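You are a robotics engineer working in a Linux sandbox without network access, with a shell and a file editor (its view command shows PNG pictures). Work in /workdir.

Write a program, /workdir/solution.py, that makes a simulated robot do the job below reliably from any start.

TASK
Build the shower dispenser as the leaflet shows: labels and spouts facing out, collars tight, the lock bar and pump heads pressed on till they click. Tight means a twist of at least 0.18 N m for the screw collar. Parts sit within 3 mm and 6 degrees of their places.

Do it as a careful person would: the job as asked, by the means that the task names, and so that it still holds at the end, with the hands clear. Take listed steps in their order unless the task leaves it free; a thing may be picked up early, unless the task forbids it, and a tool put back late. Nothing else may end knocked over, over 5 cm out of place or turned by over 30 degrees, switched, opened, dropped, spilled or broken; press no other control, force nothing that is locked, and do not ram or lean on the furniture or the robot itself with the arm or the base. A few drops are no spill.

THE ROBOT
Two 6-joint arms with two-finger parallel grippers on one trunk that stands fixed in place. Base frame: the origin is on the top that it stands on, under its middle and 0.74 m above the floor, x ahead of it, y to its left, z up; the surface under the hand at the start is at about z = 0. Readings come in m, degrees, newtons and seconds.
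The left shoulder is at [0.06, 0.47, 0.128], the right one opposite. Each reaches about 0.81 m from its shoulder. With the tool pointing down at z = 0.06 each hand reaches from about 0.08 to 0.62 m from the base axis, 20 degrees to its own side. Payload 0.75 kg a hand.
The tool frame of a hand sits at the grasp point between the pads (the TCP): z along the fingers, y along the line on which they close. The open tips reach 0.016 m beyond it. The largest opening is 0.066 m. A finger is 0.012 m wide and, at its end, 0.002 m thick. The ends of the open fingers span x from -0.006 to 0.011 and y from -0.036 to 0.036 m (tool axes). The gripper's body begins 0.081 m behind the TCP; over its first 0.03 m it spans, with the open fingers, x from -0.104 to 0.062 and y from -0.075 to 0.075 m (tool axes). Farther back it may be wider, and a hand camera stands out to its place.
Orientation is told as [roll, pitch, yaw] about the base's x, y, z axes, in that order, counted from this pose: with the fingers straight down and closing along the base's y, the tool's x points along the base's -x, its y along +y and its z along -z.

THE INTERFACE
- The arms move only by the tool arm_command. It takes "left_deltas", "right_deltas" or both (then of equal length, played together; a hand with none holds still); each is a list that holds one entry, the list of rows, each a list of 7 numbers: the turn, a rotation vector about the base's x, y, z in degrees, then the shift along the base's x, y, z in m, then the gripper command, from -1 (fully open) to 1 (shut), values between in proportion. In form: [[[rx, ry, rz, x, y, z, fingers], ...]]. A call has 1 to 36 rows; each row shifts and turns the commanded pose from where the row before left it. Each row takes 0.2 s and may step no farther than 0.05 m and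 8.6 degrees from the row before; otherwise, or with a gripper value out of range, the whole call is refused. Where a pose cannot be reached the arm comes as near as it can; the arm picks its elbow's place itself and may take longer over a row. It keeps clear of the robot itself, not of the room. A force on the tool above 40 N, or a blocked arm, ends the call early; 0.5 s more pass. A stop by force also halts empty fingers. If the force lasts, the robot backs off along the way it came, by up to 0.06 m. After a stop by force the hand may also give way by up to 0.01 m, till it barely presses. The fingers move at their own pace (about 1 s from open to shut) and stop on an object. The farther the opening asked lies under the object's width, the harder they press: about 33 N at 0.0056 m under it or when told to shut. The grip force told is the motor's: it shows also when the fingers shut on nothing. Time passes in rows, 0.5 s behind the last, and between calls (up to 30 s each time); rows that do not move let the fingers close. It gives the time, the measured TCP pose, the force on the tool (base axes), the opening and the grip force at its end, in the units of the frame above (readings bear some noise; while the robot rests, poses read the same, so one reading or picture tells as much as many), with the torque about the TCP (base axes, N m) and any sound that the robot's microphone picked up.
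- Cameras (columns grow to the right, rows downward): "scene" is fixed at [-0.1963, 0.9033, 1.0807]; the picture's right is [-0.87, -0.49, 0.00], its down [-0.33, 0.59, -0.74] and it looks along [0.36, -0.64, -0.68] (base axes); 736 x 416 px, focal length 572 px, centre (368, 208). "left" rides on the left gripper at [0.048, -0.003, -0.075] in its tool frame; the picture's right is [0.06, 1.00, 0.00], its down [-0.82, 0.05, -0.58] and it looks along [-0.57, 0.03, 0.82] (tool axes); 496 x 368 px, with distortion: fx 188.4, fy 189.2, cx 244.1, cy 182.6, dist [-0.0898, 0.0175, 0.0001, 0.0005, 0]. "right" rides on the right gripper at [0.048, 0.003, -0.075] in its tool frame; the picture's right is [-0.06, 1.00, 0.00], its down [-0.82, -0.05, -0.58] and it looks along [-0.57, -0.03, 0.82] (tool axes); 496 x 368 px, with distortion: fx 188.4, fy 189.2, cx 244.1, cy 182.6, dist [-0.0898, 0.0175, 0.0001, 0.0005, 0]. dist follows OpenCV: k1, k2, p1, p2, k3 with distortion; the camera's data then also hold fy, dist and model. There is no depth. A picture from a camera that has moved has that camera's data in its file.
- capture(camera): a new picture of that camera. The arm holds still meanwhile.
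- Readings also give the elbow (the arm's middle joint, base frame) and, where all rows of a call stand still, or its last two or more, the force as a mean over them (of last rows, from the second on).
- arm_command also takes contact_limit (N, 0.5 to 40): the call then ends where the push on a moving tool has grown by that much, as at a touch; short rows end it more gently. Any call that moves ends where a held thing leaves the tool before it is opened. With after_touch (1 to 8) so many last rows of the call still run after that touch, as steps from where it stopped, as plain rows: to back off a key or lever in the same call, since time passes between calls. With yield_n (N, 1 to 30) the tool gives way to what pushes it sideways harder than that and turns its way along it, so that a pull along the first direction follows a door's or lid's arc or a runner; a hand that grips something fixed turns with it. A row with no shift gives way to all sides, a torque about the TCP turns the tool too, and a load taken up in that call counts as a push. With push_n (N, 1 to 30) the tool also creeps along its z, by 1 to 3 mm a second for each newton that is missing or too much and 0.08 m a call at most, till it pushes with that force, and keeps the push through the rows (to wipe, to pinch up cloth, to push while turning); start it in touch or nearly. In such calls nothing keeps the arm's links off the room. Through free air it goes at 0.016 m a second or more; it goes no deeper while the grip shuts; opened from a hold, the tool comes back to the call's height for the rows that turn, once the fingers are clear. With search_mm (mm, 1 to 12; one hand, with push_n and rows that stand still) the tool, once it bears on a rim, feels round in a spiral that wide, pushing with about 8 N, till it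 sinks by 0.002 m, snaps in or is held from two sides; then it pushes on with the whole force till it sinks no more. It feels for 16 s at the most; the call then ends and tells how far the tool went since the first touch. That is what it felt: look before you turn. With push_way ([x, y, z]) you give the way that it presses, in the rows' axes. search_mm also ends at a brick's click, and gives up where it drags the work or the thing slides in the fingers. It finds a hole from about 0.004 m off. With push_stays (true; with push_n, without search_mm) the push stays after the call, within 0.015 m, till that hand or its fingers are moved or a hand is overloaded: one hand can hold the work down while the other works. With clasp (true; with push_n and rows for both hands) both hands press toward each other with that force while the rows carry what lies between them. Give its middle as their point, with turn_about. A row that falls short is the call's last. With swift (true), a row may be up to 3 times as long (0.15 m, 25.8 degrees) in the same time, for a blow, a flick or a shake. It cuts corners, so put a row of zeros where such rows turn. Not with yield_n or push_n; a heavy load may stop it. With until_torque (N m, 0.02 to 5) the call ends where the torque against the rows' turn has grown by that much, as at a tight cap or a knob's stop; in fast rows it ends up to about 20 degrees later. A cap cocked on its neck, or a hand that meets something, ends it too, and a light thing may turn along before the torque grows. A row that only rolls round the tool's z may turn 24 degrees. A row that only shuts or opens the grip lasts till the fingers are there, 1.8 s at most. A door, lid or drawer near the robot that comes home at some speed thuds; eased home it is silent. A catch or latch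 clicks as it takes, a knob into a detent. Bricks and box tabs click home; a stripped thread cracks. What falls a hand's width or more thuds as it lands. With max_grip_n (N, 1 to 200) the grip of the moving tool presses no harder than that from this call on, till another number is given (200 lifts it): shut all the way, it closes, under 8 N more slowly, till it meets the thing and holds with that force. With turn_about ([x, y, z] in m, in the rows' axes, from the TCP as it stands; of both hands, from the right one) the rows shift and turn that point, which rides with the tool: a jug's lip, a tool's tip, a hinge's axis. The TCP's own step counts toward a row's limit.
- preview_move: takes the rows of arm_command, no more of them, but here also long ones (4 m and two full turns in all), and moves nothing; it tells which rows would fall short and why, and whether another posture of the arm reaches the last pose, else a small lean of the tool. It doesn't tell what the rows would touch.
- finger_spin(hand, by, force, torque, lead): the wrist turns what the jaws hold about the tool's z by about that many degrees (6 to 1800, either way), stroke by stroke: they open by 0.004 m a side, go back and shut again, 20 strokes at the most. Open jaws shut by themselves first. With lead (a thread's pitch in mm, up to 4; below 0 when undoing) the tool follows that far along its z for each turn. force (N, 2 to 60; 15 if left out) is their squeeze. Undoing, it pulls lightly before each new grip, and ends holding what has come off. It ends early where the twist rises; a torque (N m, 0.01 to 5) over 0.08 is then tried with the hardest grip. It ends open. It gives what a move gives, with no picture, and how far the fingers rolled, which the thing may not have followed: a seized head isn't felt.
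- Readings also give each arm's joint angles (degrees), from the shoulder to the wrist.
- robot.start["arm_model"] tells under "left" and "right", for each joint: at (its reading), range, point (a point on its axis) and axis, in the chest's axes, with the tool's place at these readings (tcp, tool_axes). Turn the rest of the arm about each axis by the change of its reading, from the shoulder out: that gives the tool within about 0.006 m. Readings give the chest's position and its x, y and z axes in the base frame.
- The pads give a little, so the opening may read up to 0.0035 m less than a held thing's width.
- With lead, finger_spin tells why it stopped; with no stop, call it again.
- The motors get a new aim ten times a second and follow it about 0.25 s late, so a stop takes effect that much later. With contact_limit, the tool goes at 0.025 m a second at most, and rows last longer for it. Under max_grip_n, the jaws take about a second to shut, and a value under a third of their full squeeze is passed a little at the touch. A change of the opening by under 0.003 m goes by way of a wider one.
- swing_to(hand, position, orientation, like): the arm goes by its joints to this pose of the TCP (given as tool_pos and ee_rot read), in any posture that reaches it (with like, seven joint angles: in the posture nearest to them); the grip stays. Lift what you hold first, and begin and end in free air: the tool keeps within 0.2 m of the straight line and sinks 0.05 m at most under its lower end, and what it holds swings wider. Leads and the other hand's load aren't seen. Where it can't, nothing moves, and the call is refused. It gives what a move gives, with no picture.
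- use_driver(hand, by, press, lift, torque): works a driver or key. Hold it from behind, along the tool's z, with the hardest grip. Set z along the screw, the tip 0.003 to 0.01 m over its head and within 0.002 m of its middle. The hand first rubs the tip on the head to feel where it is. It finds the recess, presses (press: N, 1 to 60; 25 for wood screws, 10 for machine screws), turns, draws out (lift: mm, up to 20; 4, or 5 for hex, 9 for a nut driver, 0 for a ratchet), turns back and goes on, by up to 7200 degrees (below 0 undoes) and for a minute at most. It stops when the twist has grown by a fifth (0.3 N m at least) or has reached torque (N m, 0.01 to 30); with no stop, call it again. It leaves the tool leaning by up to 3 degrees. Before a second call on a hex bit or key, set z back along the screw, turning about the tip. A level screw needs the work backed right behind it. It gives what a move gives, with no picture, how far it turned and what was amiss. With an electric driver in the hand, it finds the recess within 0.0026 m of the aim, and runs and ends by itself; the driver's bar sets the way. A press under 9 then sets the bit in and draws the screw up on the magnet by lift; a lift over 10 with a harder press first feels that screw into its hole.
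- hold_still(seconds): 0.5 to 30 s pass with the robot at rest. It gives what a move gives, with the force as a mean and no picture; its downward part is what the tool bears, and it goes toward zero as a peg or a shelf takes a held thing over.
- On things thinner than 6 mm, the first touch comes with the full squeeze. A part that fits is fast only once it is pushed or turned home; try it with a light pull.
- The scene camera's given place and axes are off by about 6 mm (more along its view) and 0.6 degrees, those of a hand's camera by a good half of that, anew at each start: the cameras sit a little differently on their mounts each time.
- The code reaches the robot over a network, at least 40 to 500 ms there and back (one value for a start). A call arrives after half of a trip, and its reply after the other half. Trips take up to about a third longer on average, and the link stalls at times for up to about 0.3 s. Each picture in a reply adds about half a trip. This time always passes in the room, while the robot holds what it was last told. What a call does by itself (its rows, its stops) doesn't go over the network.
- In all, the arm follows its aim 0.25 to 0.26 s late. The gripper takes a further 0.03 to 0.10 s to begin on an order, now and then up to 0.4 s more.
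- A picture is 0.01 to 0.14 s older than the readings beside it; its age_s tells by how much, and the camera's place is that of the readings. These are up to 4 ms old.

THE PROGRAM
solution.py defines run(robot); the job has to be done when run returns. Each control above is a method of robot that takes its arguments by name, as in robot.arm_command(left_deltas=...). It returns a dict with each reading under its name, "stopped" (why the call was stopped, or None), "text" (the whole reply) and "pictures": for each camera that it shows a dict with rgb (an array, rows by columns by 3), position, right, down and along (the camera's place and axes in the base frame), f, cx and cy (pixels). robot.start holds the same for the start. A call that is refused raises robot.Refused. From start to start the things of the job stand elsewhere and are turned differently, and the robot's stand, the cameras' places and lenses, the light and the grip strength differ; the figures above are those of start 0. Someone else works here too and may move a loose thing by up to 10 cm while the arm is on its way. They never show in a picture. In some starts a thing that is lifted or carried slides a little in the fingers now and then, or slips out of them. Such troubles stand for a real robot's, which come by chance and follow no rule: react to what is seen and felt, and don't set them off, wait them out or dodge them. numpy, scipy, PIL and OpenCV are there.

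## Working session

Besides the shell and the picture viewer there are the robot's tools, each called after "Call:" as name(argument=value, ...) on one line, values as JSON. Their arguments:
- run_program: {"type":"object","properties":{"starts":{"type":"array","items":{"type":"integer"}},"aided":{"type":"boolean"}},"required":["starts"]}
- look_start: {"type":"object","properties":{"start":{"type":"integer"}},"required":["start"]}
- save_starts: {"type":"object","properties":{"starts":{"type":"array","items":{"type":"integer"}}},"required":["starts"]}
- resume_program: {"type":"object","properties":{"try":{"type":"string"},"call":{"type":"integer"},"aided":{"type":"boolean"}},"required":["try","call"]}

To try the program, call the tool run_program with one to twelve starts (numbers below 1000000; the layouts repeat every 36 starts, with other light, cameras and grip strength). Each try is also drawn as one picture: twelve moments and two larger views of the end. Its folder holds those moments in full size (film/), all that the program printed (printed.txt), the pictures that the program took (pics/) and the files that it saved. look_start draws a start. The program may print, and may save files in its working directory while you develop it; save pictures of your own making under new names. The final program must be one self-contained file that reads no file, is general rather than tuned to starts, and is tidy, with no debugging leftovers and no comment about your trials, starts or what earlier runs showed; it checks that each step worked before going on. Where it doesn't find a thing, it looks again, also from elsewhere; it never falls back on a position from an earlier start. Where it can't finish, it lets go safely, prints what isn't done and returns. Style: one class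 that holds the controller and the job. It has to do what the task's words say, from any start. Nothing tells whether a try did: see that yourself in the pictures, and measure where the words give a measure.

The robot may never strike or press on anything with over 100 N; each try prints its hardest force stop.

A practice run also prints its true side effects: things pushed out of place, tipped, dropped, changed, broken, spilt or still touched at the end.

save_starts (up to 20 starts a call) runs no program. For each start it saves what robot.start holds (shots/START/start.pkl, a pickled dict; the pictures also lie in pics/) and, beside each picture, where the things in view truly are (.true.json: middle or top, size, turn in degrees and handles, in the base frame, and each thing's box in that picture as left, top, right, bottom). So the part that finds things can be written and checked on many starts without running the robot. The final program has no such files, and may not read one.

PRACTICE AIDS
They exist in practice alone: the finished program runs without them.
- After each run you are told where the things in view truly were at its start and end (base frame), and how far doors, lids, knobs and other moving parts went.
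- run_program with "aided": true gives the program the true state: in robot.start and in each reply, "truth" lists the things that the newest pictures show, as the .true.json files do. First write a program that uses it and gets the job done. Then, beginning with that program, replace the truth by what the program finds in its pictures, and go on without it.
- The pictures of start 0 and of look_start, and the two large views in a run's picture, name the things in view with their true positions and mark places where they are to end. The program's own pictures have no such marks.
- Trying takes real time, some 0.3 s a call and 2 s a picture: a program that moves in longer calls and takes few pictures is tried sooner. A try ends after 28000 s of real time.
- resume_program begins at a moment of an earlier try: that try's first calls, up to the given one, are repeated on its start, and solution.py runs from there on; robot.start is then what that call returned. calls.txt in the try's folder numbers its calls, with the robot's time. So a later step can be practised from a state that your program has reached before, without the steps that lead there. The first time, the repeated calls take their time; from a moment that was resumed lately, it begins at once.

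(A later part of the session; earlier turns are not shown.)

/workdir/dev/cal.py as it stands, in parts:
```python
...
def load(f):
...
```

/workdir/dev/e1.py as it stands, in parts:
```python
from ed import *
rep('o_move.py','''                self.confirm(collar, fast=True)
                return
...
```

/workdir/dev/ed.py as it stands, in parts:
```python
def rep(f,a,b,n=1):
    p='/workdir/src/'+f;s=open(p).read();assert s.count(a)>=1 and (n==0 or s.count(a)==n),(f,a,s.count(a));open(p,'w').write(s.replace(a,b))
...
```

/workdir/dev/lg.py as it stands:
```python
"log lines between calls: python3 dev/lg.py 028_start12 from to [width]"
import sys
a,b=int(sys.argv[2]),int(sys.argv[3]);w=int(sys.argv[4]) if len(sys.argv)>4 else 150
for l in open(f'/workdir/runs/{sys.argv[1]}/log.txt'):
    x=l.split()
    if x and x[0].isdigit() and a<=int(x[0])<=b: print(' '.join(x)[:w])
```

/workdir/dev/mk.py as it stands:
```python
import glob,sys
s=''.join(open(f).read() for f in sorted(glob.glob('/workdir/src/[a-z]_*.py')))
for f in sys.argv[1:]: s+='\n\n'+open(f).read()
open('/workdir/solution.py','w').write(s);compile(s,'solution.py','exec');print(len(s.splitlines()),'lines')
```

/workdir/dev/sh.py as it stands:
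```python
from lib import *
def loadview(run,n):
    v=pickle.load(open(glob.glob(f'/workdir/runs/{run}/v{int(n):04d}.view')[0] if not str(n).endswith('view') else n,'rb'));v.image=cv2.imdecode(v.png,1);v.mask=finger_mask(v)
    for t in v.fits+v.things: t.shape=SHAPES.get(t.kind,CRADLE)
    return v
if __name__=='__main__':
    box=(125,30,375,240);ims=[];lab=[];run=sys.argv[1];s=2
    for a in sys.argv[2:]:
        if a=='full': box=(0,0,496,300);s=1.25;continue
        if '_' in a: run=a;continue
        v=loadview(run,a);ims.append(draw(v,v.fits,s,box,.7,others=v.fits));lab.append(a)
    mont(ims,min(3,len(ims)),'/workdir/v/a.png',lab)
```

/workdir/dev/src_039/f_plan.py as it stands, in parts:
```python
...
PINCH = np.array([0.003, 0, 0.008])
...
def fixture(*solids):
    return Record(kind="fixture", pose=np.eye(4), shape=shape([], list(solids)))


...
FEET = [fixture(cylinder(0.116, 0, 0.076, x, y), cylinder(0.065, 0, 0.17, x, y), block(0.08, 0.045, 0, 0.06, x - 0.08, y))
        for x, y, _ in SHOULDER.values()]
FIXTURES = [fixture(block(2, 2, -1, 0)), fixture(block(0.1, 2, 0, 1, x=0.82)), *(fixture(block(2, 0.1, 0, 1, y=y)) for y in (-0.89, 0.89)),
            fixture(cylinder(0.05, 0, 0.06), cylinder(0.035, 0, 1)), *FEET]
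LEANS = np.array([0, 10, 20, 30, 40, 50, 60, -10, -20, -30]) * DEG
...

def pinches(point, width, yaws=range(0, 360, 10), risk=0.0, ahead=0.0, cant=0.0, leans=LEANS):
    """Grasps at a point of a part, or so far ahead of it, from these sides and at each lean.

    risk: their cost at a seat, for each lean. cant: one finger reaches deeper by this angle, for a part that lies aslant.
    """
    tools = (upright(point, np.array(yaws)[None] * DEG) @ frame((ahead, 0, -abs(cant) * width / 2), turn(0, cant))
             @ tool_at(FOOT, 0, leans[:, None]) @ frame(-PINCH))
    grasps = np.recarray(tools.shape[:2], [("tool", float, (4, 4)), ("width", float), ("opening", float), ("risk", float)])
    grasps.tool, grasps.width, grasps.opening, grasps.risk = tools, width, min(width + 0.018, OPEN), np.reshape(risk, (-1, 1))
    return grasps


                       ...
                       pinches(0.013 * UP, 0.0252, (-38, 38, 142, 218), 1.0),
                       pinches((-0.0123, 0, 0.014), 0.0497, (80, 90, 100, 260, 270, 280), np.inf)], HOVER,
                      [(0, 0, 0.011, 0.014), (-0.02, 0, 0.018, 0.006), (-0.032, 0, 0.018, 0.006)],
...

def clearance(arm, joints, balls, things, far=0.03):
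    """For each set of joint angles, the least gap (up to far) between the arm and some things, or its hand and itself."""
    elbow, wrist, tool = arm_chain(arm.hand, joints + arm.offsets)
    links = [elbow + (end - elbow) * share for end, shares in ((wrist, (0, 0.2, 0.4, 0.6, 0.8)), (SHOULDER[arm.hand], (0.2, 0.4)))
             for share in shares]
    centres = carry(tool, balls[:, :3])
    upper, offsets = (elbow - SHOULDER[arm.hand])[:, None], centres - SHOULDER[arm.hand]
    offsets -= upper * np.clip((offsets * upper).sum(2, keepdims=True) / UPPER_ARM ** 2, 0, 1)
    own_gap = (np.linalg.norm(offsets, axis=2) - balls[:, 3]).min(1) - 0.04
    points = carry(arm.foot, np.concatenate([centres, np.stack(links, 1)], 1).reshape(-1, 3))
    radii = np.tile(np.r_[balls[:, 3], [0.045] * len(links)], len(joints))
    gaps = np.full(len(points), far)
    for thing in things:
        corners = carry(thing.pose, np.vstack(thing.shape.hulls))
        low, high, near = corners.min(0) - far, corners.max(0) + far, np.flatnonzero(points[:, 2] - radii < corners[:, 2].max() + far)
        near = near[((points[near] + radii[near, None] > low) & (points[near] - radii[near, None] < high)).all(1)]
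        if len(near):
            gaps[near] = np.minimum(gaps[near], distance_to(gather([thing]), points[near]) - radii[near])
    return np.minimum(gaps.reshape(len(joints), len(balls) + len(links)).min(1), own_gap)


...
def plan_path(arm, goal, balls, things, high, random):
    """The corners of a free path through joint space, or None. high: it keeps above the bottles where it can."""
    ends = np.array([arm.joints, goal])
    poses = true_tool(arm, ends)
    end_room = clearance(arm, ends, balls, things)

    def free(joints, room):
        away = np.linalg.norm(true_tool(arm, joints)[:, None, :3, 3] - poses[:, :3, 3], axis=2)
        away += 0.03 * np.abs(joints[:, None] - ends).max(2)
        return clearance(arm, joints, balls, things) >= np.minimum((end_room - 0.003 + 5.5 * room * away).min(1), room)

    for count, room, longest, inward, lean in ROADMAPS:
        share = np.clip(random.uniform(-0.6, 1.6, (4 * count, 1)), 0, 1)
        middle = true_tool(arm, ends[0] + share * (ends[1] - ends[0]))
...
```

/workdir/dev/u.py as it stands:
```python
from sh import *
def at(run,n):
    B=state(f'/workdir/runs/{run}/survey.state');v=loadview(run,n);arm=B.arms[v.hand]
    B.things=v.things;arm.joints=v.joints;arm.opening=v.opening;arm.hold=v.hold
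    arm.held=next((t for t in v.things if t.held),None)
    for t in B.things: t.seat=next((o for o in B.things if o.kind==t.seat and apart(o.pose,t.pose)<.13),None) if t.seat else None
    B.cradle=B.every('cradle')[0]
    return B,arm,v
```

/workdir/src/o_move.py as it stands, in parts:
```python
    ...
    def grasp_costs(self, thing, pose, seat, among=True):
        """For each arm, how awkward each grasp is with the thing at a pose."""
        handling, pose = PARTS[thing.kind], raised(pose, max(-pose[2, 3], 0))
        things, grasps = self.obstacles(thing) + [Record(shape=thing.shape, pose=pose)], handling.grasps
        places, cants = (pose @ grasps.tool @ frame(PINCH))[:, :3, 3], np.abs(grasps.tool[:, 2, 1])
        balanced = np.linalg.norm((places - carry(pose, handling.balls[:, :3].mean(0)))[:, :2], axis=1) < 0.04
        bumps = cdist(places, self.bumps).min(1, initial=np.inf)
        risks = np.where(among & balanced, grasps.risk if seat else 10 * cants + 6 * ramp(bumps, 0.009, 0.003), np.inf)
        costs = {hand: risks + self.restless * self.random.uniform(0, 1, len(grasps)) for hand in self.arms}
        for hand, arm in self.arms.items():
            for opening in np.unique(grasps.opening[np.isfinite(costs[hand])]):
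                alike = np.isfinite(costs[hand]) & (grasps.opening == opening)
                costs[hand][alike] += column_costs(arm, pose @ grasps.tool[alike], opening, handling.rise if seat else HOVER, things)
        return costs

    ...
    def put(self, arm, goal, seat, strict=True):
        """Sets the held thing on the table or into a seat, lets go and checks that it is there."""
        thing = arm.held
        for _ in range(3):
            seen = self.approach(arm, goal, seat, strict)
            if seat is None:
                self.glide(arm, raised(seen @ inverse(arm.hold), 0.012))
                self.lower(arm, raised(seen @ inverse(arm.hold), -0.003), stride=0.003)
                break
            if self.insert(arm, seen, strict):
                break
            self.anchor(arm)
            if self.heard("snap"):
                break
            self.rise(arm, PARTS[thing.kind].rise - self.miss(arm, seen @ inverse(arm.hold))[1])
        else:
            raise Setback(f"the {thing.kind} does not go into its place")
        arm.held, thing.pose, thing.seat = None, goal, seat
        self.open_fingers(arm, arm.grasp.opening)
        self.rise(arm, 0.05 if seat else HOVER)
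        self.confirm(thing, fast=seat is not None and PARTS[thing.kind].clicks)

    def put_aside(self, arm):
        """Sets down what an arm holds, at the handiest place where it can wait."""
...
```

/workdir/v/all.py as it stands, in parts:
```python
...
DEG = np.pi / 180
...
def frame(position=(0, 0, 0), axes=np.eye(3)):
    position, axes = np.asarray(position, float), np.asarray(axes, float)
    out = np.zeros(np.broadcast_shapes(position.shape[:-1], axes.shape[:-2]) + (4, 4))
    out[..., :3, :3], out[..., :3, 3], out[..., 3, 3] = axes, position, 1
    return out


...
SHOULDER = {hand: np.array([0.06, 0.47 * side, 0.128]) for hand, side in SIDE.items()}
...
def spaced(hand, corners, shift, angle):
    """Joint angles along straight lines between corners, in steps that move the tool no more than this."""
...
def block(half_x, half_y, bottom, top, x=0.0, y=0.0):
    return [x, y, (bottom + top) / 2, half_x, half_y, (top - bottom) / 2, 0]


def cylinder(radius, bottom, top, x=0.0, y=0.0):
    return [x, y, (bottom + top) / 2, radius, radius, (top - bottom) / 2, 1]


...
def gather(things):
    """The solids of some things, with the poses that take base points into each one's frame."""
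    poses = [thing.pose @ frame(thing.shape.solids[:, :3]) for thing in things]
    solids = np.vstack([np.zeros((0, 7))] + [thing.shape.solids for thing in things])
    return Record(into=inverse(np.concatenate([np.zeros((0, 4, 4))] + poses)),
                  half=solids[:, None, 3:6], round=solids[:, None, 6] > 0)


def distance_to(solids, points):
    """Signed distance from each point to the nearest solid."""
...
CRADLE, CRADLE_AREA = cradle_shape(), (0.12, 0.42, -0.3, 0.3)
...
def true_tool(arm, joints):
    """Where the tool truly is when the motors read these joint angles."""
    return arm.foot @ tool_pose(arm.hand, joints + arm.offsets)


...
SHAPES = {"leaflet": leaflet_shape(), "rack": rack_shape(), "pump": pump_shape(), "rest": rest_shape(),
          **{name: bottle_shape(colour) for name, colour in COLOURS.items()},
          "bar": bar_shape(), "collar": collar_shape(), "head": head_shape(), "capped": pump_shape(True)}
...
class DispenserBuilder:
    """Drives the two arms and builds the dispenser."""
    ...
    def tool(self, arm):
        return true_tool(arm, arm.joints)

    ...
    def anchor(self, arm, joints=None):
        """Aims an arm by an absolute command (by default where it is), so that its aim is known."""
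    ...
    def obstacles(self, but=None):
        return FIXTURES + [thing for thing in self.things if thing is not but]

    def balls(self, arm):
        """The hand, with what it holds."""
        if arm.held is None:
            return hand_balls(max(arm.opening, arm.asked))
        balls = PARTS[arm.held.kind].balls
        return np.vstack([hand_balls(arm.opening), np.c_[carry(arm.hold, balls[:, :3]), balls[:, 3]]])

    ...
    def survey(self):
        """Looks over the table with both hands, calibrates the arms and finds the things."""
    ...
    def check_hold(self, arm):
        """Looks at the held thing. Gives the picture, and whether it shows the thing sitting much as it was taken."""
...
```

```bash
cd /workdir; python3 dev/mk.py; cmp solution.py dev/solution_039.py && echo same; cd dev; grep -h "  #" ../runs/041_*/log.txt | grep -v "torque grew\|snap" | cut -c1-260; n=$(grep "SETBACK the head" ../runs/041_start118/log.txt | cut -d' ' -f1); python3 lg.py 041_start118 $((n-22)) $((n+30)) 170; n=$(grep "SETBACK the bar" ../runs/041_start118/log.txt | cut -d' ' -f1); python3 lg.py 041_start118 $((n-50)) $((n+20)) 170; grep -h "  #" ../runs/03*/log.txt | grep -v "torque grew\|snap" | sed 's/^[0-9]* *//; s/row [0-9]*/row/; s/[0-9][0-9.]*/N/g' | sort | uniq -c | sort -rn | cut -c1-260 | head -20
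```

```text
1947 lines
same
715   # arm_command {'stopped': 'stopped in row 8 (right hand): the held thing left the tool', 'heard': 'thud'}
696 sight/confirm bar m0.88/64 [ 0.4 -0.1 -0.2] [-0.3 0.2 -0.3] T [0.3, 0.0, 0.137] y90 t0 z0.134 133.2
696 MOVE head right 3.1 l-0 y280 z14.0 l-0 y280 z14.0 RELAY [130.6 1.1 0. ] t 1417
702 sight/reach_for head m0.96/62 [-0. 0. 0.] [-0.3 0.5 0.1] T [0.425, -0.041, 0.011] y75 t0 z0.0 0.1
704 sight/reach_for head m0.84/63 [ 0. -0. 0.1] [-0. 0.2 0. ] T [0.425, -0.041, 0.011] y75 t0 z0.0 0.1
706 lower (1.2 8.2) (1.1 -1.4) [-1.9 -3.2 1.9]
710 shut 49.6 25.9
712 held head m0.76/55 [-1.8 1. 2.5] [-0.6 1.2 0. ] T [0.424, -0.042, 0.038] y75 t0 z0.027 23.8
715 # arm_command {'stopped': 'stopped in row 8 (right hand): the held thing left the tool', 'heard': 'thud'}
716 SETBACK the head slipped out of the fingers 1476.3
719 look_at seek
724 add head [96.1 96.4 -0. ] -173 0 m0.91/40 T [0.104, 0.098, 0.011] y98 t0 z0.0
724 MOVE head left 0.2 l-0 y348 z13.0 l-0 y348 z13.0 t 1494
729 sight/reach_for head m0.79/63 [0. 0. 1.8] [-1.2 -1. -0.3] T [0.104, 0.098, 0.011] y98 t0 z0.0 -0.3
731 sight/reach_for head m0.72/66 [ 0. -0. -0.1] [-0. -0. -0.3] T [0.104, 0.098, 0.011] y98 t0 z0.0 -0.6
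734 lower (3.2 9.2) (0.6 -1.7) [ 0.1 -0.5 2.2]
735 shut 22.5 26.0
737 held head m0.77/41 [-0.4 -4.6 0.6] [ 0.6 -0.2 0.1] T [0.105, 0.093, 0.041] y98 t0 z0.031 30.3
741 held head m0.91/41 [-0.1 -0.4 -0.3] [0.1 0.1 0. ] T [0.318, 0.062, 0.23] y-91 t4 z0.218
741 sight/approach pump m0.77/64 [ 0.1 0.1 -0. ] [-0.3 -1.4 0.1] T [0.3, 0.068, 0.106] y-51 t0 z0.024 148.8
743 held head m0.84/41 [-0. -0.2 0.1] [-0. -0. 0.] T [0.288, 0.066, 0.226] y-91 t4 z0.214
598 sight/grip_collar collar m0.71/54 [ 0.1 -0.8 0. ] [-0.6 -0.7 0.1] T [0.3, -0.068, 0.15] y93 t0 z0.141 141.2
603 shut 33.0 14.7
604 roll 249 249 [-0.2 -0.2 -1.9] [ 1.8 4.3 -0.4] tq 0.05 lead 0.3
607 roll -249 -249 [0.3 0.1 0.3] [-1.1 -2.2 -1.2] tq 0.02 lead -0.4
608 sight/grip_collar collar m0.70/51 [ 0.1 -0.9 0. ] [-0.2 0.2 0. ] T [0.3, -0.068, 0.148] y-156 t0 z0.139 139.1
610 shut 32.1 18.5
611 # arm_command {'stopped': 'stopped in row 34 (right hand): the torque grew by the amount asked'}
611 roll 249 232 [-0.8 0.1 -0.4] [-1.9 -1.3 -0.1] tq 0.02 lead 0.0
614 roll -28 -27 [0.8 1. 0.1] [1.5 1.1 1. ] tq -0.02 lead -0.4
615 sight/grip_collar collar m0.83/53 [0.4 0.9 0. ] [-0.1 0.2 -0.5] T [0.3, -0.068, 0.146] y-28 t0 z0.137 137.1
622 shut 32.7 26.0
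623 # arm_command {'stopped': 'stopped in row 8 (right hand): the torque grew by the amount asked'}
623 roll 42 4 [-0.1 0.3 -0. ] [ 0.1 -0.8 0.6] tq -0.01 lead 0.0
624 # arm_command {'stopped': 'stopped in row 6 (right hand): the torque grew by the amount asked'}
624 roll 24 2 [-0.2 0.1 0.3] [-0.3 0.1 0.1] tq 0.01 lead 0.0
628 sight/confirm collar m0.88/48 [-0.1 0.2 -0. ] [ 0.3 0.1 -0.3] T [0.3, -0.068, 0.146] y-34 t0 z0.137 136.9
628 MOVE bar left 4.7 l-0 y270 z8.5 l-0 y270 z8.5 RELAY [235.3 302.4 13.6] t 1276
633 sight/reach_for bar m0.96/72 [-0.4 -0.1 -0.1] [-0.4 0.6 0.6] T [0.167, 0.317, 0.006] y-19 t1 z0.0 2.9
635 sight/reach_for bar m0.93/72 [0.1 0.1 0. ] [-0.2 0. 0.2] T [0.167, 0.317, 0.006] y-19 t1 z0.0 3.1
638 lower (3.8 9.3) (1.0 -2.0) [0.2 0. 2.8]
642 shut 53.7 26.0
644 held bar m0.81/68 [-0.1 -0.1 -0.3] [0.6 0.2 0.6] T [0.169, 0.315, 0.033] y-20 t1 z0.028 30.5
648 held bar m0.84/69 [-15.9 0.4 0.4] [-0.1 -2. -6.7] T [0.233, 0.292, 0.052] y-90 t15 z0.015 48.7
648 SETBACK the bar sits badly in the fingers 1329.5
651 held bar m0.81/68 [ 0.2 0.1 -0. ] [ 0. -0.1 0.3] T [0.228, 0.281, 0.061] y-90 t1 z0.056 57.7
657 lower (0.4 14.6) (0.6 3.6) [-1.4 0. 14.9]
661 sight/confirm bar m0.92/82 [-0.5 -0. 0.3] [-0.8 -0.3 -0. ] T [0.228, 0.304, 0.017] y-90 t0 z0.014 13.6
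661 MOVE bar left 1.9 l-10 y270 z-2.0 l-10 y90 z-2.0 t 1352
663 sight/reach_for bar m0.89/88 [ 0.1 0.1 -0. ] [-0. -0.4 -0.2] T [0.228, 0.304, 0.017] y-90 t0 z0.014 13.4
665 sight/reach_for bar m0.83/86 [ 0.1 -0.1 -0. ] [-0.1 0.2 0.5] T [0.228, 0.304, 0.017] y-90 t0 z0.014 13.9
668 lower (2.0 11.0) (0.6 -1.3) [ 0.4 -1.4 3.1]
      6 # arm_command {'stopped': 'stopped in row (left hand): the held thing left the tool'}
      2 # arm_command {'stopped': 'stopped in row (right hand): the force on the tool passed its limit at N N (the readings are from after the stop)'}
      1 # arm_command {'stopped': 'stopped in row (right hand): the held thing left the tool'}
      1 # arm_command {'heard': 'thud'}
      1 # arm_command {'heard': 'pop'}
```

```bash
cd /workdir; grep "MOVE head.*RELAY" runs/0[234]*/log.txt | cut -c1-130; grep -c "" /dev/null; grep "SETBACK.*\(slip\|slid\|badly\)" runs/03[0-9]*/log.txt | cut -c1-110; cat > solution.py <<'E'
def run(robot):
    print(robot.start["text"])
    for c in ("left", "scene"):
        robot.capture(camera=c)
E
```

```text
runs/023_start0/log.txt:619 MOVE head right 3.7 (7 5) (7 5) RELAY [122.6 -11.3   0. ] t 1116
runs/023_start22/log.txt:634 MOVE head right 3.1 (0 4) (0 4) RELAY [133.5  -3.6   0. ] t 1158
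runs/023_start6/log.txt:619 MOVE head right 3.6 (7 7) (7 7) RELAY [173.7 -74.1   0. ] t 1033
runs/025_start3/log.txt:647 MOVE head right 3.1 (0 5) (0 5) RELAY [130.   45.3   0. ] t 1044
runs/027_start10/log.txt:641 MOVE head right 3.0 (0 9) (0 9) RELAY [172.1  34.2   0. ] t 1384
runs/027_start7/log.txt:619 MOVE head right 7.0 (8 5) (8 5) RELAY [ 101.  -103.7    0. ] t 979
runs/028_start10/log.txt:620 MOVE head right 3.0 l-0 y204 z13.0 l-0 y204 z13.0 RELAY [184.3  35.    0. ] t 1300
runs/028_start10/log.txt:645 MOVE head right 3.1 l-0 y204 z13.0 l-0 y204 z13.0 RELAY [160.7  58.8   0. ] t 1380
runs/028_start10/log.txt:670 MOVE head right 5.0 l-20 y142 z13.0 l-20 y142 z13.0 RELAY [140.4 -53.5   0. ] t 1452
runs/028_start10/log.txt:696 MOVE head right 4.9 l20 y156 z13.0 l20 y156 z13.0 RELAY [176.8  22.5   0. ] t 1526
runs/028_start12/log.txt:1336 MOVE head right 3.1 l-0 y260 z14.0 l-0 y260 z14.0 RELAY [209.4 -49.    0. ] t 2066
runs/028_start18/log.txt:645 MOVE head right 3.0 l-0 y38 z13.0 l-0 y38 z13.0 RELAY [140.7 -10.9   0. ] t 1171
runs/028_start29/log.txt:972 MOVE head right 4.0 l-20 y80 z14.0 l-20 y80 z14.0 RELAY [147.  -19.5   0. ] t 1576
runs/030_start24/log.txt:938 MOVE head right 3.1 l-0 y90 z14.0 l-0 y90 z14.0 RELAY [139.7 -52.4   0. ] t 1748
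runs/030_start24/log.txt:1050 MOVE head right 3.3 l-0 y192 z13.0 l-0 y192 z13.0 RELAY [184.4  13.8   0. ] t 1953
runs/030_start26/log.txt:971 MOVE head right 3.2 l-0 y360 z13.0 l-0 y360 z13.0 RELAY [103.7  88.    0. ] t 1640
runs/032_start35/log.txt:861 MOVE head right 3.6 l10 y260 z14.0 l10 y260 z14.0 RELAY [98.1 64.9  0. ] t 1462
runs/033_start31/log.txt:798 MOVE head right 5.3 l-30 y142 z13.0 l-30 y142 z13.0 RELAY [350.6  -1.5   0. ] t 1497
runs/033_start43/log.txt:711 MOVE head right 4.3 l-20 y142 z13.0 l-20 y142 z13.0 RELAY [106.6  15.3   0. ] t 1205
runs/033_start65/log.txt:943 MOVE head right 5.1 l-30 y80 z14.0 l-30 y80 z14.0 RELAY [131.1 -66.6   0. ] t 1639
runs/033_start65/log.txt:972 MOVE head right 5.4 l-30 y100 z14.0 l-30 y100 z14.0 RELAY [115.8 -26.4   0. ] t 1696
runs/033_start65/log.txt:997 MOVE head right 3.4 l-0 y38 z13.0 l-0 y38 z13.0 RELAY [129.5  90.6   0. ] t 1748
runs/037_start84/log.txt:855 MOVE head right 3.1 l-0 y218 z13.0 l-0 y218 z13.0 RELAY [184.9  -5.4   0. ] t 1419
runs/041_start118/log.txt:696 MOVE head right 3.1 l-0 y280 z14.0 l-0 y280 z14.0 RELAY [130.6   1.1   0. ] t 1417
runs/041_start118/log.txt:762 MOVE head right 5.6 l-30 y142 z13.0 l-30 y142 z13.0 RELAY [  91.7 -205.1    0. ] t 1568
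0
runs/030_start20/log.txt:157 SETBACK the green slid in the fingers 288.1
runs/030_start21/log.txt:1448 SETBACK the head slid in the fingers 2510.0
runs/030_start24/log.txt:868 SETBACK the bar slipped out of the fingers 1625.0
runs/030_start27/log.txt:580 SETBACK the bar slipped out of the fingers 1082.7
runs/031_start35/log.txt:112 SETBACK the white slipped out of the fingers 224.7
runs/032_start35/log.txt:763 SETBACK the bar slipped out of the fingers 1296.3
runs/033_start31/log.txt:715 SETBACK the bar sits badly in the fingers 1344.6
runs/033_start46/log.txt:149 SETBACK the green slipped out of the fingers 261.9
runs/033_start65/log.txt:969 SETBACK the head slid in the fingers 1691.3
runs/034_start17/log.txt:191 SETBACK the green sits badly in the fingers 379.1
runs/034_start17/log.txt:243 SETBACK the green sits badly in the fingers 481.0
runs/034_start4/log.txt:122 SETBACK the white slid in the fingers 214.8
```

Call:
resume_program(try="040_start118", call=596, aided=true)

```text
start 118: the program ran to its end; ended at 1246 s after 2 calls; force stops 0; side effects: pump bar is still touched; picture: runs/042_start118/film.png
truly, at the start (base frame, m): orange dispenser bottle middle [0.43, 0.123, 0.071], turned -145.0 degrees; dip tube pump middle [0.395, -0.23, 0.094], turned -90.0 degrees; white dispenser bottle middle [0.088, 0.147, 0.071], turned 179.0 degrees; dip tube pump middle [0.395, -0.29, 0.094], turned -90.0 degrees; green dispenser bottle middle [0.137, -0.006, 0.071], turned -157.0 degrees; dip tube pump middle [0.395, -0.35, 0.094], turned -90.0 degrees; screw collar middle [0.216, -0.055, 0.009], turned -73.0 degrees; pump head middle [0.425, -0.041, 0.011], turned 75.0 degrees; screw collar middle [0.199, -0.373, 0.009],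 turned -20.0 degrees; pump head middle [0.314, -0.211, 0.011], turned 161.0 degrees; screw collar middle [0.126, -0.191, 0.009], turned -61.0 degrees; pump head middle [0.379, -0.128, 0.011], turned 180.0 degrees; lock bar middle [0.167, 0.317, 0.006], turned -19.0 degrees; leaflet middle [0.604, 0.034, 0.133], turned -84.0 degrees
truly, at the end (base frame, m): orange dispenser bottle middle [0.3, 0.068, 0.079], turned -93.0 degrees; dip tube pump middle [0.3, 0.068, 0.106], turned -45.0 degrees; white dispenser bottle middle [0.3, 0.0, 0.079], turned -93.0 degrees; dip tube pump middle [0.3, 0.0, 0.106], turned -74.0 degrees; green dispenser bottle middle [0.3, -0.068, 0.079], turned -93.0 degrees; dip tube pump middle [0.3, -0.068, 0.106], turned -50.0 degrees; screw collar middle [0.3, 0.068, 0.146], turned -67.0 degrees; pump head middle [0.425, -0.041, 0.011], turned 75.0 degrees; screw collar middle [0.3, -0.068, 0.146], turned -39.0 degrees; pump head middle [0.314, -0.211, 0.011], turned 161.0 degrees; screw collar middle [0.3, 0.0, 0.146], turned -32.0 degrees; pump head middle [0.379, -0.128, 0.011], turned 180.0 degrees; lock bar middle [0.199, 0.28, 0.054], turned -35.0 degrees; leaflet middle [0.604, 0.034, 0.133], turned -84.0 degrees
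clock: 1244.1
left_tool_pos: [0.2283, 0.266, 0.0721]
left_ee_rot: [-3.4, 1.4, -46.3]
left_force: [0.1, -3.0, -1.2]
left_torque: [0.1, 0.1, 0.2]
left_opening: 0.0606
left_grip_force: 25.4
left_joint angles: [47.9, -8.2, 0.0, 130.8, 4.0, 58.8, -0.6]
left_elbow: [0.0721, 0.4577, 0.4322]
right_tool_pos: [0.2967, -0.5007, 0.2712]
right_ee_rot: [0.4, 0.1, 89.8]
right_force: [0.1, -0.4, 1.2]
right_torque: [0.03, 0.01, -0.04]
right_opening: 0.0483
right_grip_force: 0.2
right_joint angles: [-7.3, -21.9, 0.0, 103.8, -0.2, 98.5, -97.2]
right_elbow: [0.0024, -0.4635, 0.4268]
left joints allow a turn about the tool's z of: [170.0, -170.0]
chest position: [0.0, -0.0001, 0.1279]
chest axes: [[1.0, 0.0, 0.0], [0.0, 1.0, 0.0], [0.0, 0.0, 1.0]]
stops so far: 1
stopped in row 17 (left hand): the arm was blocked; the commanded pose is now the measured one
```

```bash
cd /workdir; cp dev/solution_039.py solution.py; ls runs | tail -2
```

```text
041_start118
042_start118
```

```bash
cd /workdir/dev; ls ../runs/042_start118/pics ../runs/042_start118/film; python3 - <<'E'
import cv2,glob,numpy as np
P=sorted(glob.glob('/workdir/runs/042_start118/pics/*.png'))
l=[p for p in P if 'left' in p][-1];s=[p for p in P if 'scene' in p][-1]
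a=cv2.resize(cv2.imread(l),None,fx=2,fy=2);b=cv2.resize(cv2.imread(s)[170:416,220:466],(736,736))
cv2.imwrite('/workdir/v/a.png',np.hstack([a,b]))
E
```

```text
../runs/042_start118/film:
00_0s.png
01_38s.png
02_77s.png
03_160s.png
04_225s.png
05_319s.png
06_439s.png
07_605s.png
08_792s.png
09_985s.png
10_1152s.png
11_1246s.png

../runs/042_start118/pics:
655_left.json
655_left.png
656_scene.json
656_scene.png
```

View /workdir/v/a.png

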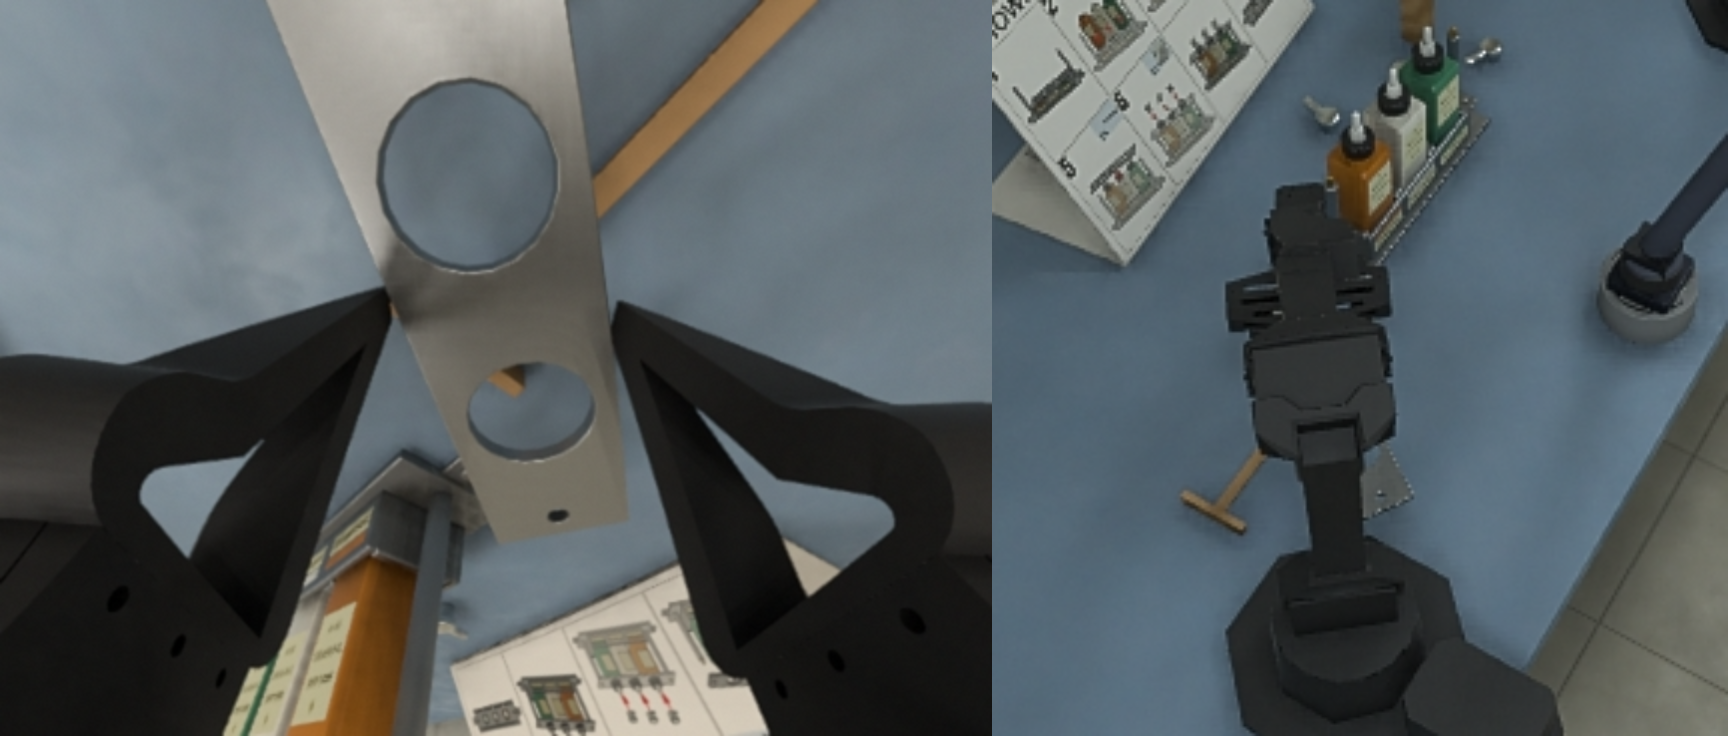

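```bash
cd /workdir/dev; python3 -c "import numpy;print(numpy.__version__)"; grep -n "clearance(" ../src/*.py | cut -c1-170; python3 - <<'E'
from ed import *
rep('f_plan.py','''def clearance(arm, joints, balls, things, far=0.03):
    """For each set of joint angles, the least gap (up to far) between the arm and some things, or its hand and itself."""''',
'''def gaps_to(arm, joints, balls, things, far=0.03):
    """For each set of joint angles, the gap (up to far) between the arm and each of some things, and between its hand and itself."""''')
rep('f_plan.py','''    gaps = np.full(len(points), far)
    for thing in things:
''','''    gaps = np.full((len(joints), len(things)), far)
    for k, thing in enumerate(things):
''')
rep('f_plan.py','''            gaps[near] = np.minimum(gaps[near], distance_to(gather([thing]), points[near]) - radii[near])
    return np.minimum(gaps.reshape(len(joints), len(balls) + len(links)).min(1), own_gap)
''','''            np.minimum.at(gaps[:, k], near // (len(balls) + len(links)), distance_to(gather([thing]), points[near]) - radii[near])
    return np.c_[gaps, own_gap]


def clearance(arm, joints, balls, things):
    return gaps_to(arm, joints, balls, things).min(1)
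''')
rep('f_plan.py','''    end_room = clearance(arm, ends, balls, things)
''','''    end_gaps = gaps_to(arm, ends, balls, things)
    end_room = np.minimum(end_gaps, np.maximum(end_gaps.min(1, keepdims=True), 0))
''')
rep('f_plan.py','''        return clearance(arm, joints, balls, things) >= np.minimum((end_room - 0.003 + 5.5 * room * away).min(1), room)
''','''        return (gaps_to(arm, joints, balls, things) >= np.minimum((end_room - 0.003 + 5.5 * room * away[..., None]).min(1), room)).all(1)
''')
rep('f_plan.py','''            fixture(cylinder(0.05, 0, 0.06), cylinder(0.035, 0, 1)), *FEET]''','''            fixture(cylinder(0.05, 0, 0.06), cylinder(0.035, 0, 1)), *FEET,
            *(fixture(block(0.085, 0.085, 0, 0.076, x, y)) for x, y, _ in SHOULDER.values())]''')
rep('f_plan.py','ahead=0.0, cant=0.0, leans=LEANS):','ahead=0.0, cant=0.0, weak=0.0, leans=LEANS):')
rep('f_plan.py','''for a part that lies aslant.
''','''for a part that lies aslant.
    weak: their cost on the table, where they hold less surely than others.
''')
rep('f_plan.py','''("opening", float), ("risk", float)])''','''("opening", float), ("risk", float), ("weak", float)])''')
rep('f_plan.py','''np.reshape(risk, (-1, 1))
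''','''np.reshape(risk, (-1, 1))
    grasps.weak = weak + 10 * abs(cant)
''')
rep('f_plan.py','(80, 90, 100, 260, 270, 280), np.inf)]','(80, 90, 100, 260, 270, 280), np.inf, weak=4)]')
rep('o_move.py','''        places, cants = (pose @ grasps.tool @ frame(PINCH))[:, :3, 3], np.abs(grasps.tool[:, 2, 1])
''','''        places = (pose @ grasps.tool @ frame(PINCH))[:, :3, 3]
''')
rep('o_move.py','else 10 * cants + 6','else grasps.weak + 6')
rep('o_move.py','''                self.anchor(arm)
                self.put_aside(arm)''','''                self.anchor(arm)
                self.check_hold(arm)
                self.put_aside(arm)''')
E
head -20 lib.py; cat > t3.py <<'E'
from u import *
import time
B,arm,v=at('041_start118',644);_,_,v2=at('041_start118',648);arm.asked=0
for seed in range(8):
    t=time.time();c=plan_path(arm,v2.joints,B.balls(arm),B.obstacles(arm.held),False,np.random.default_rng(seed))
    if c is None: print('none');continue
    p=spaced(arm.hand,c,.003,DEG);print(len(c),'%.1fs'%(time.time()-t),'box gap %.1f'%(1e3*clearance(arm,p,B.balls(arm),FIXTURES[-2:]).min()),'start %.1f'%(1e3*clearance(arm,p[:1],B.balls(arm),FIXTURES[-2:]).min()),'top %.3f'%true_tool(arm,p)[:,2,3].max())
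E
python3 t3.py
```

```text
2.3.5
../src/f_plan.py:93:def clearance(arm, joints, balls, things, far=0.03):
../src/f_plan.py:122:        gaps = clearance(arm, joints[usable].reshape(-1, 6), hand_balls(opening), things).reshape(usable.sum(), -1)
../src/f_plan.py:125:        body_room = clearance(arm, joints[usable, :3].reshape(-1, 6), BODY_BALLS, things).reshape(-1, 3).min(1)
../src/f_plan.py:126:        costs[usable] += 4 * ramp(np.minimum(body_room, clearance(arm, joints[usable, 0], hand_balls(opening), FEET)), 0.014, 0)
../src/f_plan.py:143:    end_room = clearance(arm, ends, balls, things)
../src/f_plan.py:148:        return clearance(arm, joints, balls, things) >= np.minimum((end_room - 0.003 + 5.5 * room * away).min(1), room)
../src/f_plan.py:199:        usable = usable[clearance(arm, joints[usable], balls, things) > 0.025]
../src/m_ctl.py:205:            room = clearance(arm, path, self.balls(arm), self.obstacles(arm.held))
../src/o_move.py:118:        fine = (joint_margin(joints) > 5 * DEG) & (clearance(arm, joints, self.balls(arm), self.obstacles(arm.held)) > 0.003)
../src/o_move.py:127:        room = clearance(arm, motor_joints(arm, goal[None] @ inverse(arm.hold)), BODY_BALLS, self.obstacles(arm.held))
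import os;os.environ["OMP_NUM_THREADS"]=os.environ["OPENBLAS_NUM_THREADS"]="1"
import sys,pickle,glob,time,json
sys.path.insert(0,'/workdir/dev')
open('/workdir/v/all.py','w').write(SRC:=''.join(open(f).read() for f in sorted(glob.glob(os.environ.get('SRC','/workdir/src')+'/[a-z]_*.py'))));exec(compile(SRC,'/workdir/v/all.py','exec'),globals())
from mont import mont
np.set_printoptions(suppress=True,linewidth=220,precision=2)
def mkview(pic,hand,opening,table=None):
    u,_,v=np.linalg.svd(np.c_[pic['right'],pic['down'],pic['along']]);C=frame(pic['position'],u@v)
    w=Record(hand=hand,image=pic['rgb'],pose=C,tool=C@inverse(CAMERA_MOUNT[hand]),opening=opening,dist=np.array(pic['dist']),focal=np.array([pic['f'],pic['fy']]),centre=np.array([pic['cx'],pic['cy']]))
    w.joints=joints_for(hand,w.tool);w.mask=finger_mask(w)
    if table is not None: w.colours=colour_maps(w.image,table)
    return w
def draw(v,things,s=2,box=None,gamma=.8,mask=False,others=None):
    x0,y0,x1,y1=box or (0,0,496,368)
    im=(255*(v.image[...,::-1]/255.)**gamma)
    if mask: im[v.mask>0]=im[v.mask>0]*.7+(0,60,0)
    im=cv2.resize(im[y0:y1,x0:x1].astype(np.uint8),None,fx=s,fy=s,interpolation=cv2.INTER_CUBIC)
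    S=gather(things if others is None else others)
    for t in things:
        P=edge_points(t.shape.edges,t.pose,v.pose[:3,3])[0];P=P[~hidden_by(S,v.pose[:3,3],P)]
3 0.2s box gap -0.6 start -0.6 top 0.083
4 0.4s box gap -0.6 start -0.6 top 0.083
4 0.5s box gap -0.6 start -0.6 top 0.122
3 0.3s box gap -0.6 start -0.6 top 0.076
3 0.2s box gap -0.6 start -0.6 top 0.073
4 0.4s box gap -0.6 start -0.6 top 0.125
3 0.4s box gap -0.6 start -0.6 top 0.135
3 0.6s box gap -0.6 start -0.6 top 0.127
```

```bash
cd /workdir/dev; cat > t4.py <<'E'
from u import *
n=0;bad=[];T=time.time()
for run in sorted(os.path.basename(r) for r in glob.glob('/workdir/runs/03[357]_*')+glob.glob('/workdir/runs/041_*')):
    if not os.path.exists(f'/workdir/runs/{run}/survey.state'): continue
    B=DispenserBuilder.__new__(DispenserBuilder);vars(B).update(pickle.load(open(f'/workdir/runs/{run}/survey.state','rb'))[1])
    V=[pickle.load(open(f,'rb')) for f in sorted(glob.glob(f'/workdir/runs/{run}/v*.view'))]
    for v,w in zip(V,V[1:]):
        if v.hand!=w.hand or np.abs(v.joints-w.joints)[:3].max()<15*DEG: continue
        for t in v.things: t.shape=SHAPES.get(t.kind,CRADLE)
        arm=B.arms[v.hand];B.things=v.things;arm.joints=v.joints;arm.opening=arm.asked=v.opening;arm.hold=v.hold;arm.held=next((t for t in v.things if t.held),None)
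        if (arm.held is None)!=(not any(t.held for t in w.things)): continue
        e=clearance(arm,np.array([v.joints,w.joints]),B.balls(arm),B.obstacles(arm.held))
        if e.min()>0.003: continue
        t=time.time();c=plan_path(arm,w.joints,B.balls(arm),B.obstacles(arm.held),True,np.random.default_rng(0));n+=1
        print(run,v.n,arm.held and arm.held.kind,e*1e3,None if c is None else len(c),'%.1f'%(time.time()-t))
print(n,time.time()-T)
E
(timeout 400 python3 t4.py > ../v/new.txt 2>&1 &) ; SRC=/workdir/dev/src_039 timeout 400 python3 t4.py > ../v/old.txt 2>&1; sleep 5; paste ../v/old.txt ../v/new.txt | cut -c1-150
```

```text
033_start31 649 bar [ 17.63 -11.23] 4 0.1	033_start31 649 bar [ 17.63 -11.23] 4 0.1
033_start31 710 bar [-20.52   3.14] 4 0.1	033_start31 710 bar [-20.52   3.14] 4 0.1
033_start31 741 bar [19.   -5.94] 4 0.1	033_start31 741 bar [19.   -5.94] 4 0.1
033_start31 778 bar [-9.54  4.75] 4 0.2	033_start31 778 bar [-9.54  4.75] 4 0.2
033_start32 147 green [20.64  1.52] 3 0.1	033_start32 147 green [20.64  1.52] 3 0.1
033_start33 111 white [-7.64 12.13] 4 0.2	033_start33 111 white [-7.64 12.13] 4 0.2
033_start33 857 bar [-11.25  10.65] 5 0.2	033_start33 857 bar [-11.25  10.65] 5 0.2
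033_start59 71 orange [23.09 -0.19] 5 0.6	033_start59 71 orange [23.09 -0.19] 5 0.6
033_start59 396 collar [-1.6  25.69] 3 0.0	033_start59 396 collar [-1.6  25.69] 3 0.0
035_start1 109 white [24.74  2.26] 4 0.1	035_start1 109 white [24.74  2.26] 4 0.1
035_start4 122 orange [21.96 -0.15] 5 0.4	035_start4 122 orange [21.96 -0.15] 5 0.4
037_start77 110 white [25.1   0.48] 4 0.2	037_start77 110 white [25.1   0.48] 4 0.2
037_start85 112 white [23.45  2.39] 4 0.0	037_start85 112 white [23.45  2.39] 4 0.0
037_start88 139 green [25.37 -3.03] 4 0.2	037_start88 139 green [25.37 -3.03] 4 0.1
037_start94 736 collar [-10.83  30.  ] 3 0.1	037_start94 736 collar [-10.83  30.  ] 3 0.1
041_start116 673 None [29.82  2.25] 4 0.1	041_start116 589 bar [ 1.46 14.91] 2 0.1
16 9.985807657241821	041_start116 673 None [29.82  2.25] 4 0.1
	17 9.997209310531616
```

```bash
cd /workdir; python3 dev/mk.py; rm -rf dev/src_043; cp -r src dev/src_043; cp solution.py dev/solution_043.py; python3 -c "import solution"; diff dev/solution_039.py solution.py; awk '{print length}' solution.py | sort -n | tail -1
```

```text
1956 lines
955c955,956
<             fixture(cylinder(0.05, 0, 0.06), cylinder(0.035, 0, 1)), *FEET]
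---
>             fixture(cylinder(0.05, 0, 0.06), cylinder(0.035, 0, 1)), *FEET,
>             *(fixture(block(0.085, 0.085, 0, 0.076, x, y)) for x, y, _ in SHOULDER.values())]
961c962
< def pinches(point, width, yaws=range(0, 360, 10), risk=0.0, ahead=0.0, cant=0.0, leans=LEANS):
---
> def pinches(point, width, yaws=range(0, 360, 10), risk=0.0, ahead=0.0, cant=0.0, weak=0.0, leans=LEANS):
964a966
>     weak: their cost on the table, where they hold less surely than others.
968c970
<     grasps = np.recarray(tools.shape[:2], [("tool", float, (4, 4)), ("width", float), ("opening", float), ("risk", float)])
---
>     grasps = np.recarray(tools.shape[:2], [("tool", float, (4, 4)), ("width", float), ("opening", float), ("risk", float), ("weak", float)])
969a972
>     grasps.weak = weak + 10 * abs(cant)
1005c1008
<                        pinches((-0.0123, 0, 0.014), 0.0497, (80, 90, 100, 260, 270, 280), np.inf)], HOVER,
---
>                        pinches((-0.0123, 0, 0.014), 0.0497, (80, 90, 100, 260, 270, 280), np.inf, weak=4)], HOVER,
1026,1027c1029,1030
< def clearance(arm, joints, balls, things, far=0.03):
<     """For each set of joint angles, the least gap (up to far) between the arm and some things, or its hand and itself."""
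---
> def gaps_to(arm, joints, balls, things, far=0.03):
>     """For each set of joint angles, the gap (up to far) between the arm and each of some things, and between its hand and itself."""
1037,1038c1040,1041
<     gaps = np.full(len(points), far)
<     for thing in things:
---
>     gaps = np.full((len(joints), len(things)), far)
>     for k, thing in enumerate(things):
1043,1044c1046,1051
<             gaps[near] = np.minimum(gaps[near], distance_to(gather([thing]), points[near]) - radii[near])
<     return np.minimum(gaps.reshape(len(joints), len(balls) + len(links)).min(1), own_gap)
---
>             np.minimum.at(gaps[:, k], near // (len(balls) + len(links)), distance_to(gather([thing]), points[near]) - radii[near])
>     return np.c_[gaps, own_gap]
> 
> 
> def clearance(arm, joints, balls, things):
>     return gaps_to(arm, joints, balls, things).min(1)
1076c1083,1084
<     end_room = clearance(arm, ends, balls, things)
---
>     end_gaps = gaps_to(arm, ends, balls, things)
>     end_room = np.minimum(end_gaps, np.maximum(end_gaps.min(1, keepdims=True), 0))
1081c1089
<         return clearance(arm, joints, balls, things) >= np.minimum((end_room - 0.003 + 5.5 * room * away).min(1), room)
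---
>         return (gaps_to(arm, joints, balls, things) >= np.minimum((end_room - 0.003 + 5.5 * room * away[..., None]).min(1), room)).all(1)
1591c1599
<         places, cants = (pose @ grasps.tool @ frame(PINCH))[:, :3, 3], np.abs(grasps.tool[:, 2, 1])
---
>         places = (pose @ grasps.tool @ frame(PINCH))[:, :3, 3]
1594c1602
<         risks = np.where(among & balanced, grasps.risk if seat else 10 * cants + 6 * ramp(bumps, 0.009, 0.003), np.inf)
---
>         risks = np.where(among & balanced, grasps.risk if seat else grasps.weak + 6 * ramp(bumps, 0.009, 0.003), np.inf)
1776a1785
>                 self.check_hold(arm)
146
```

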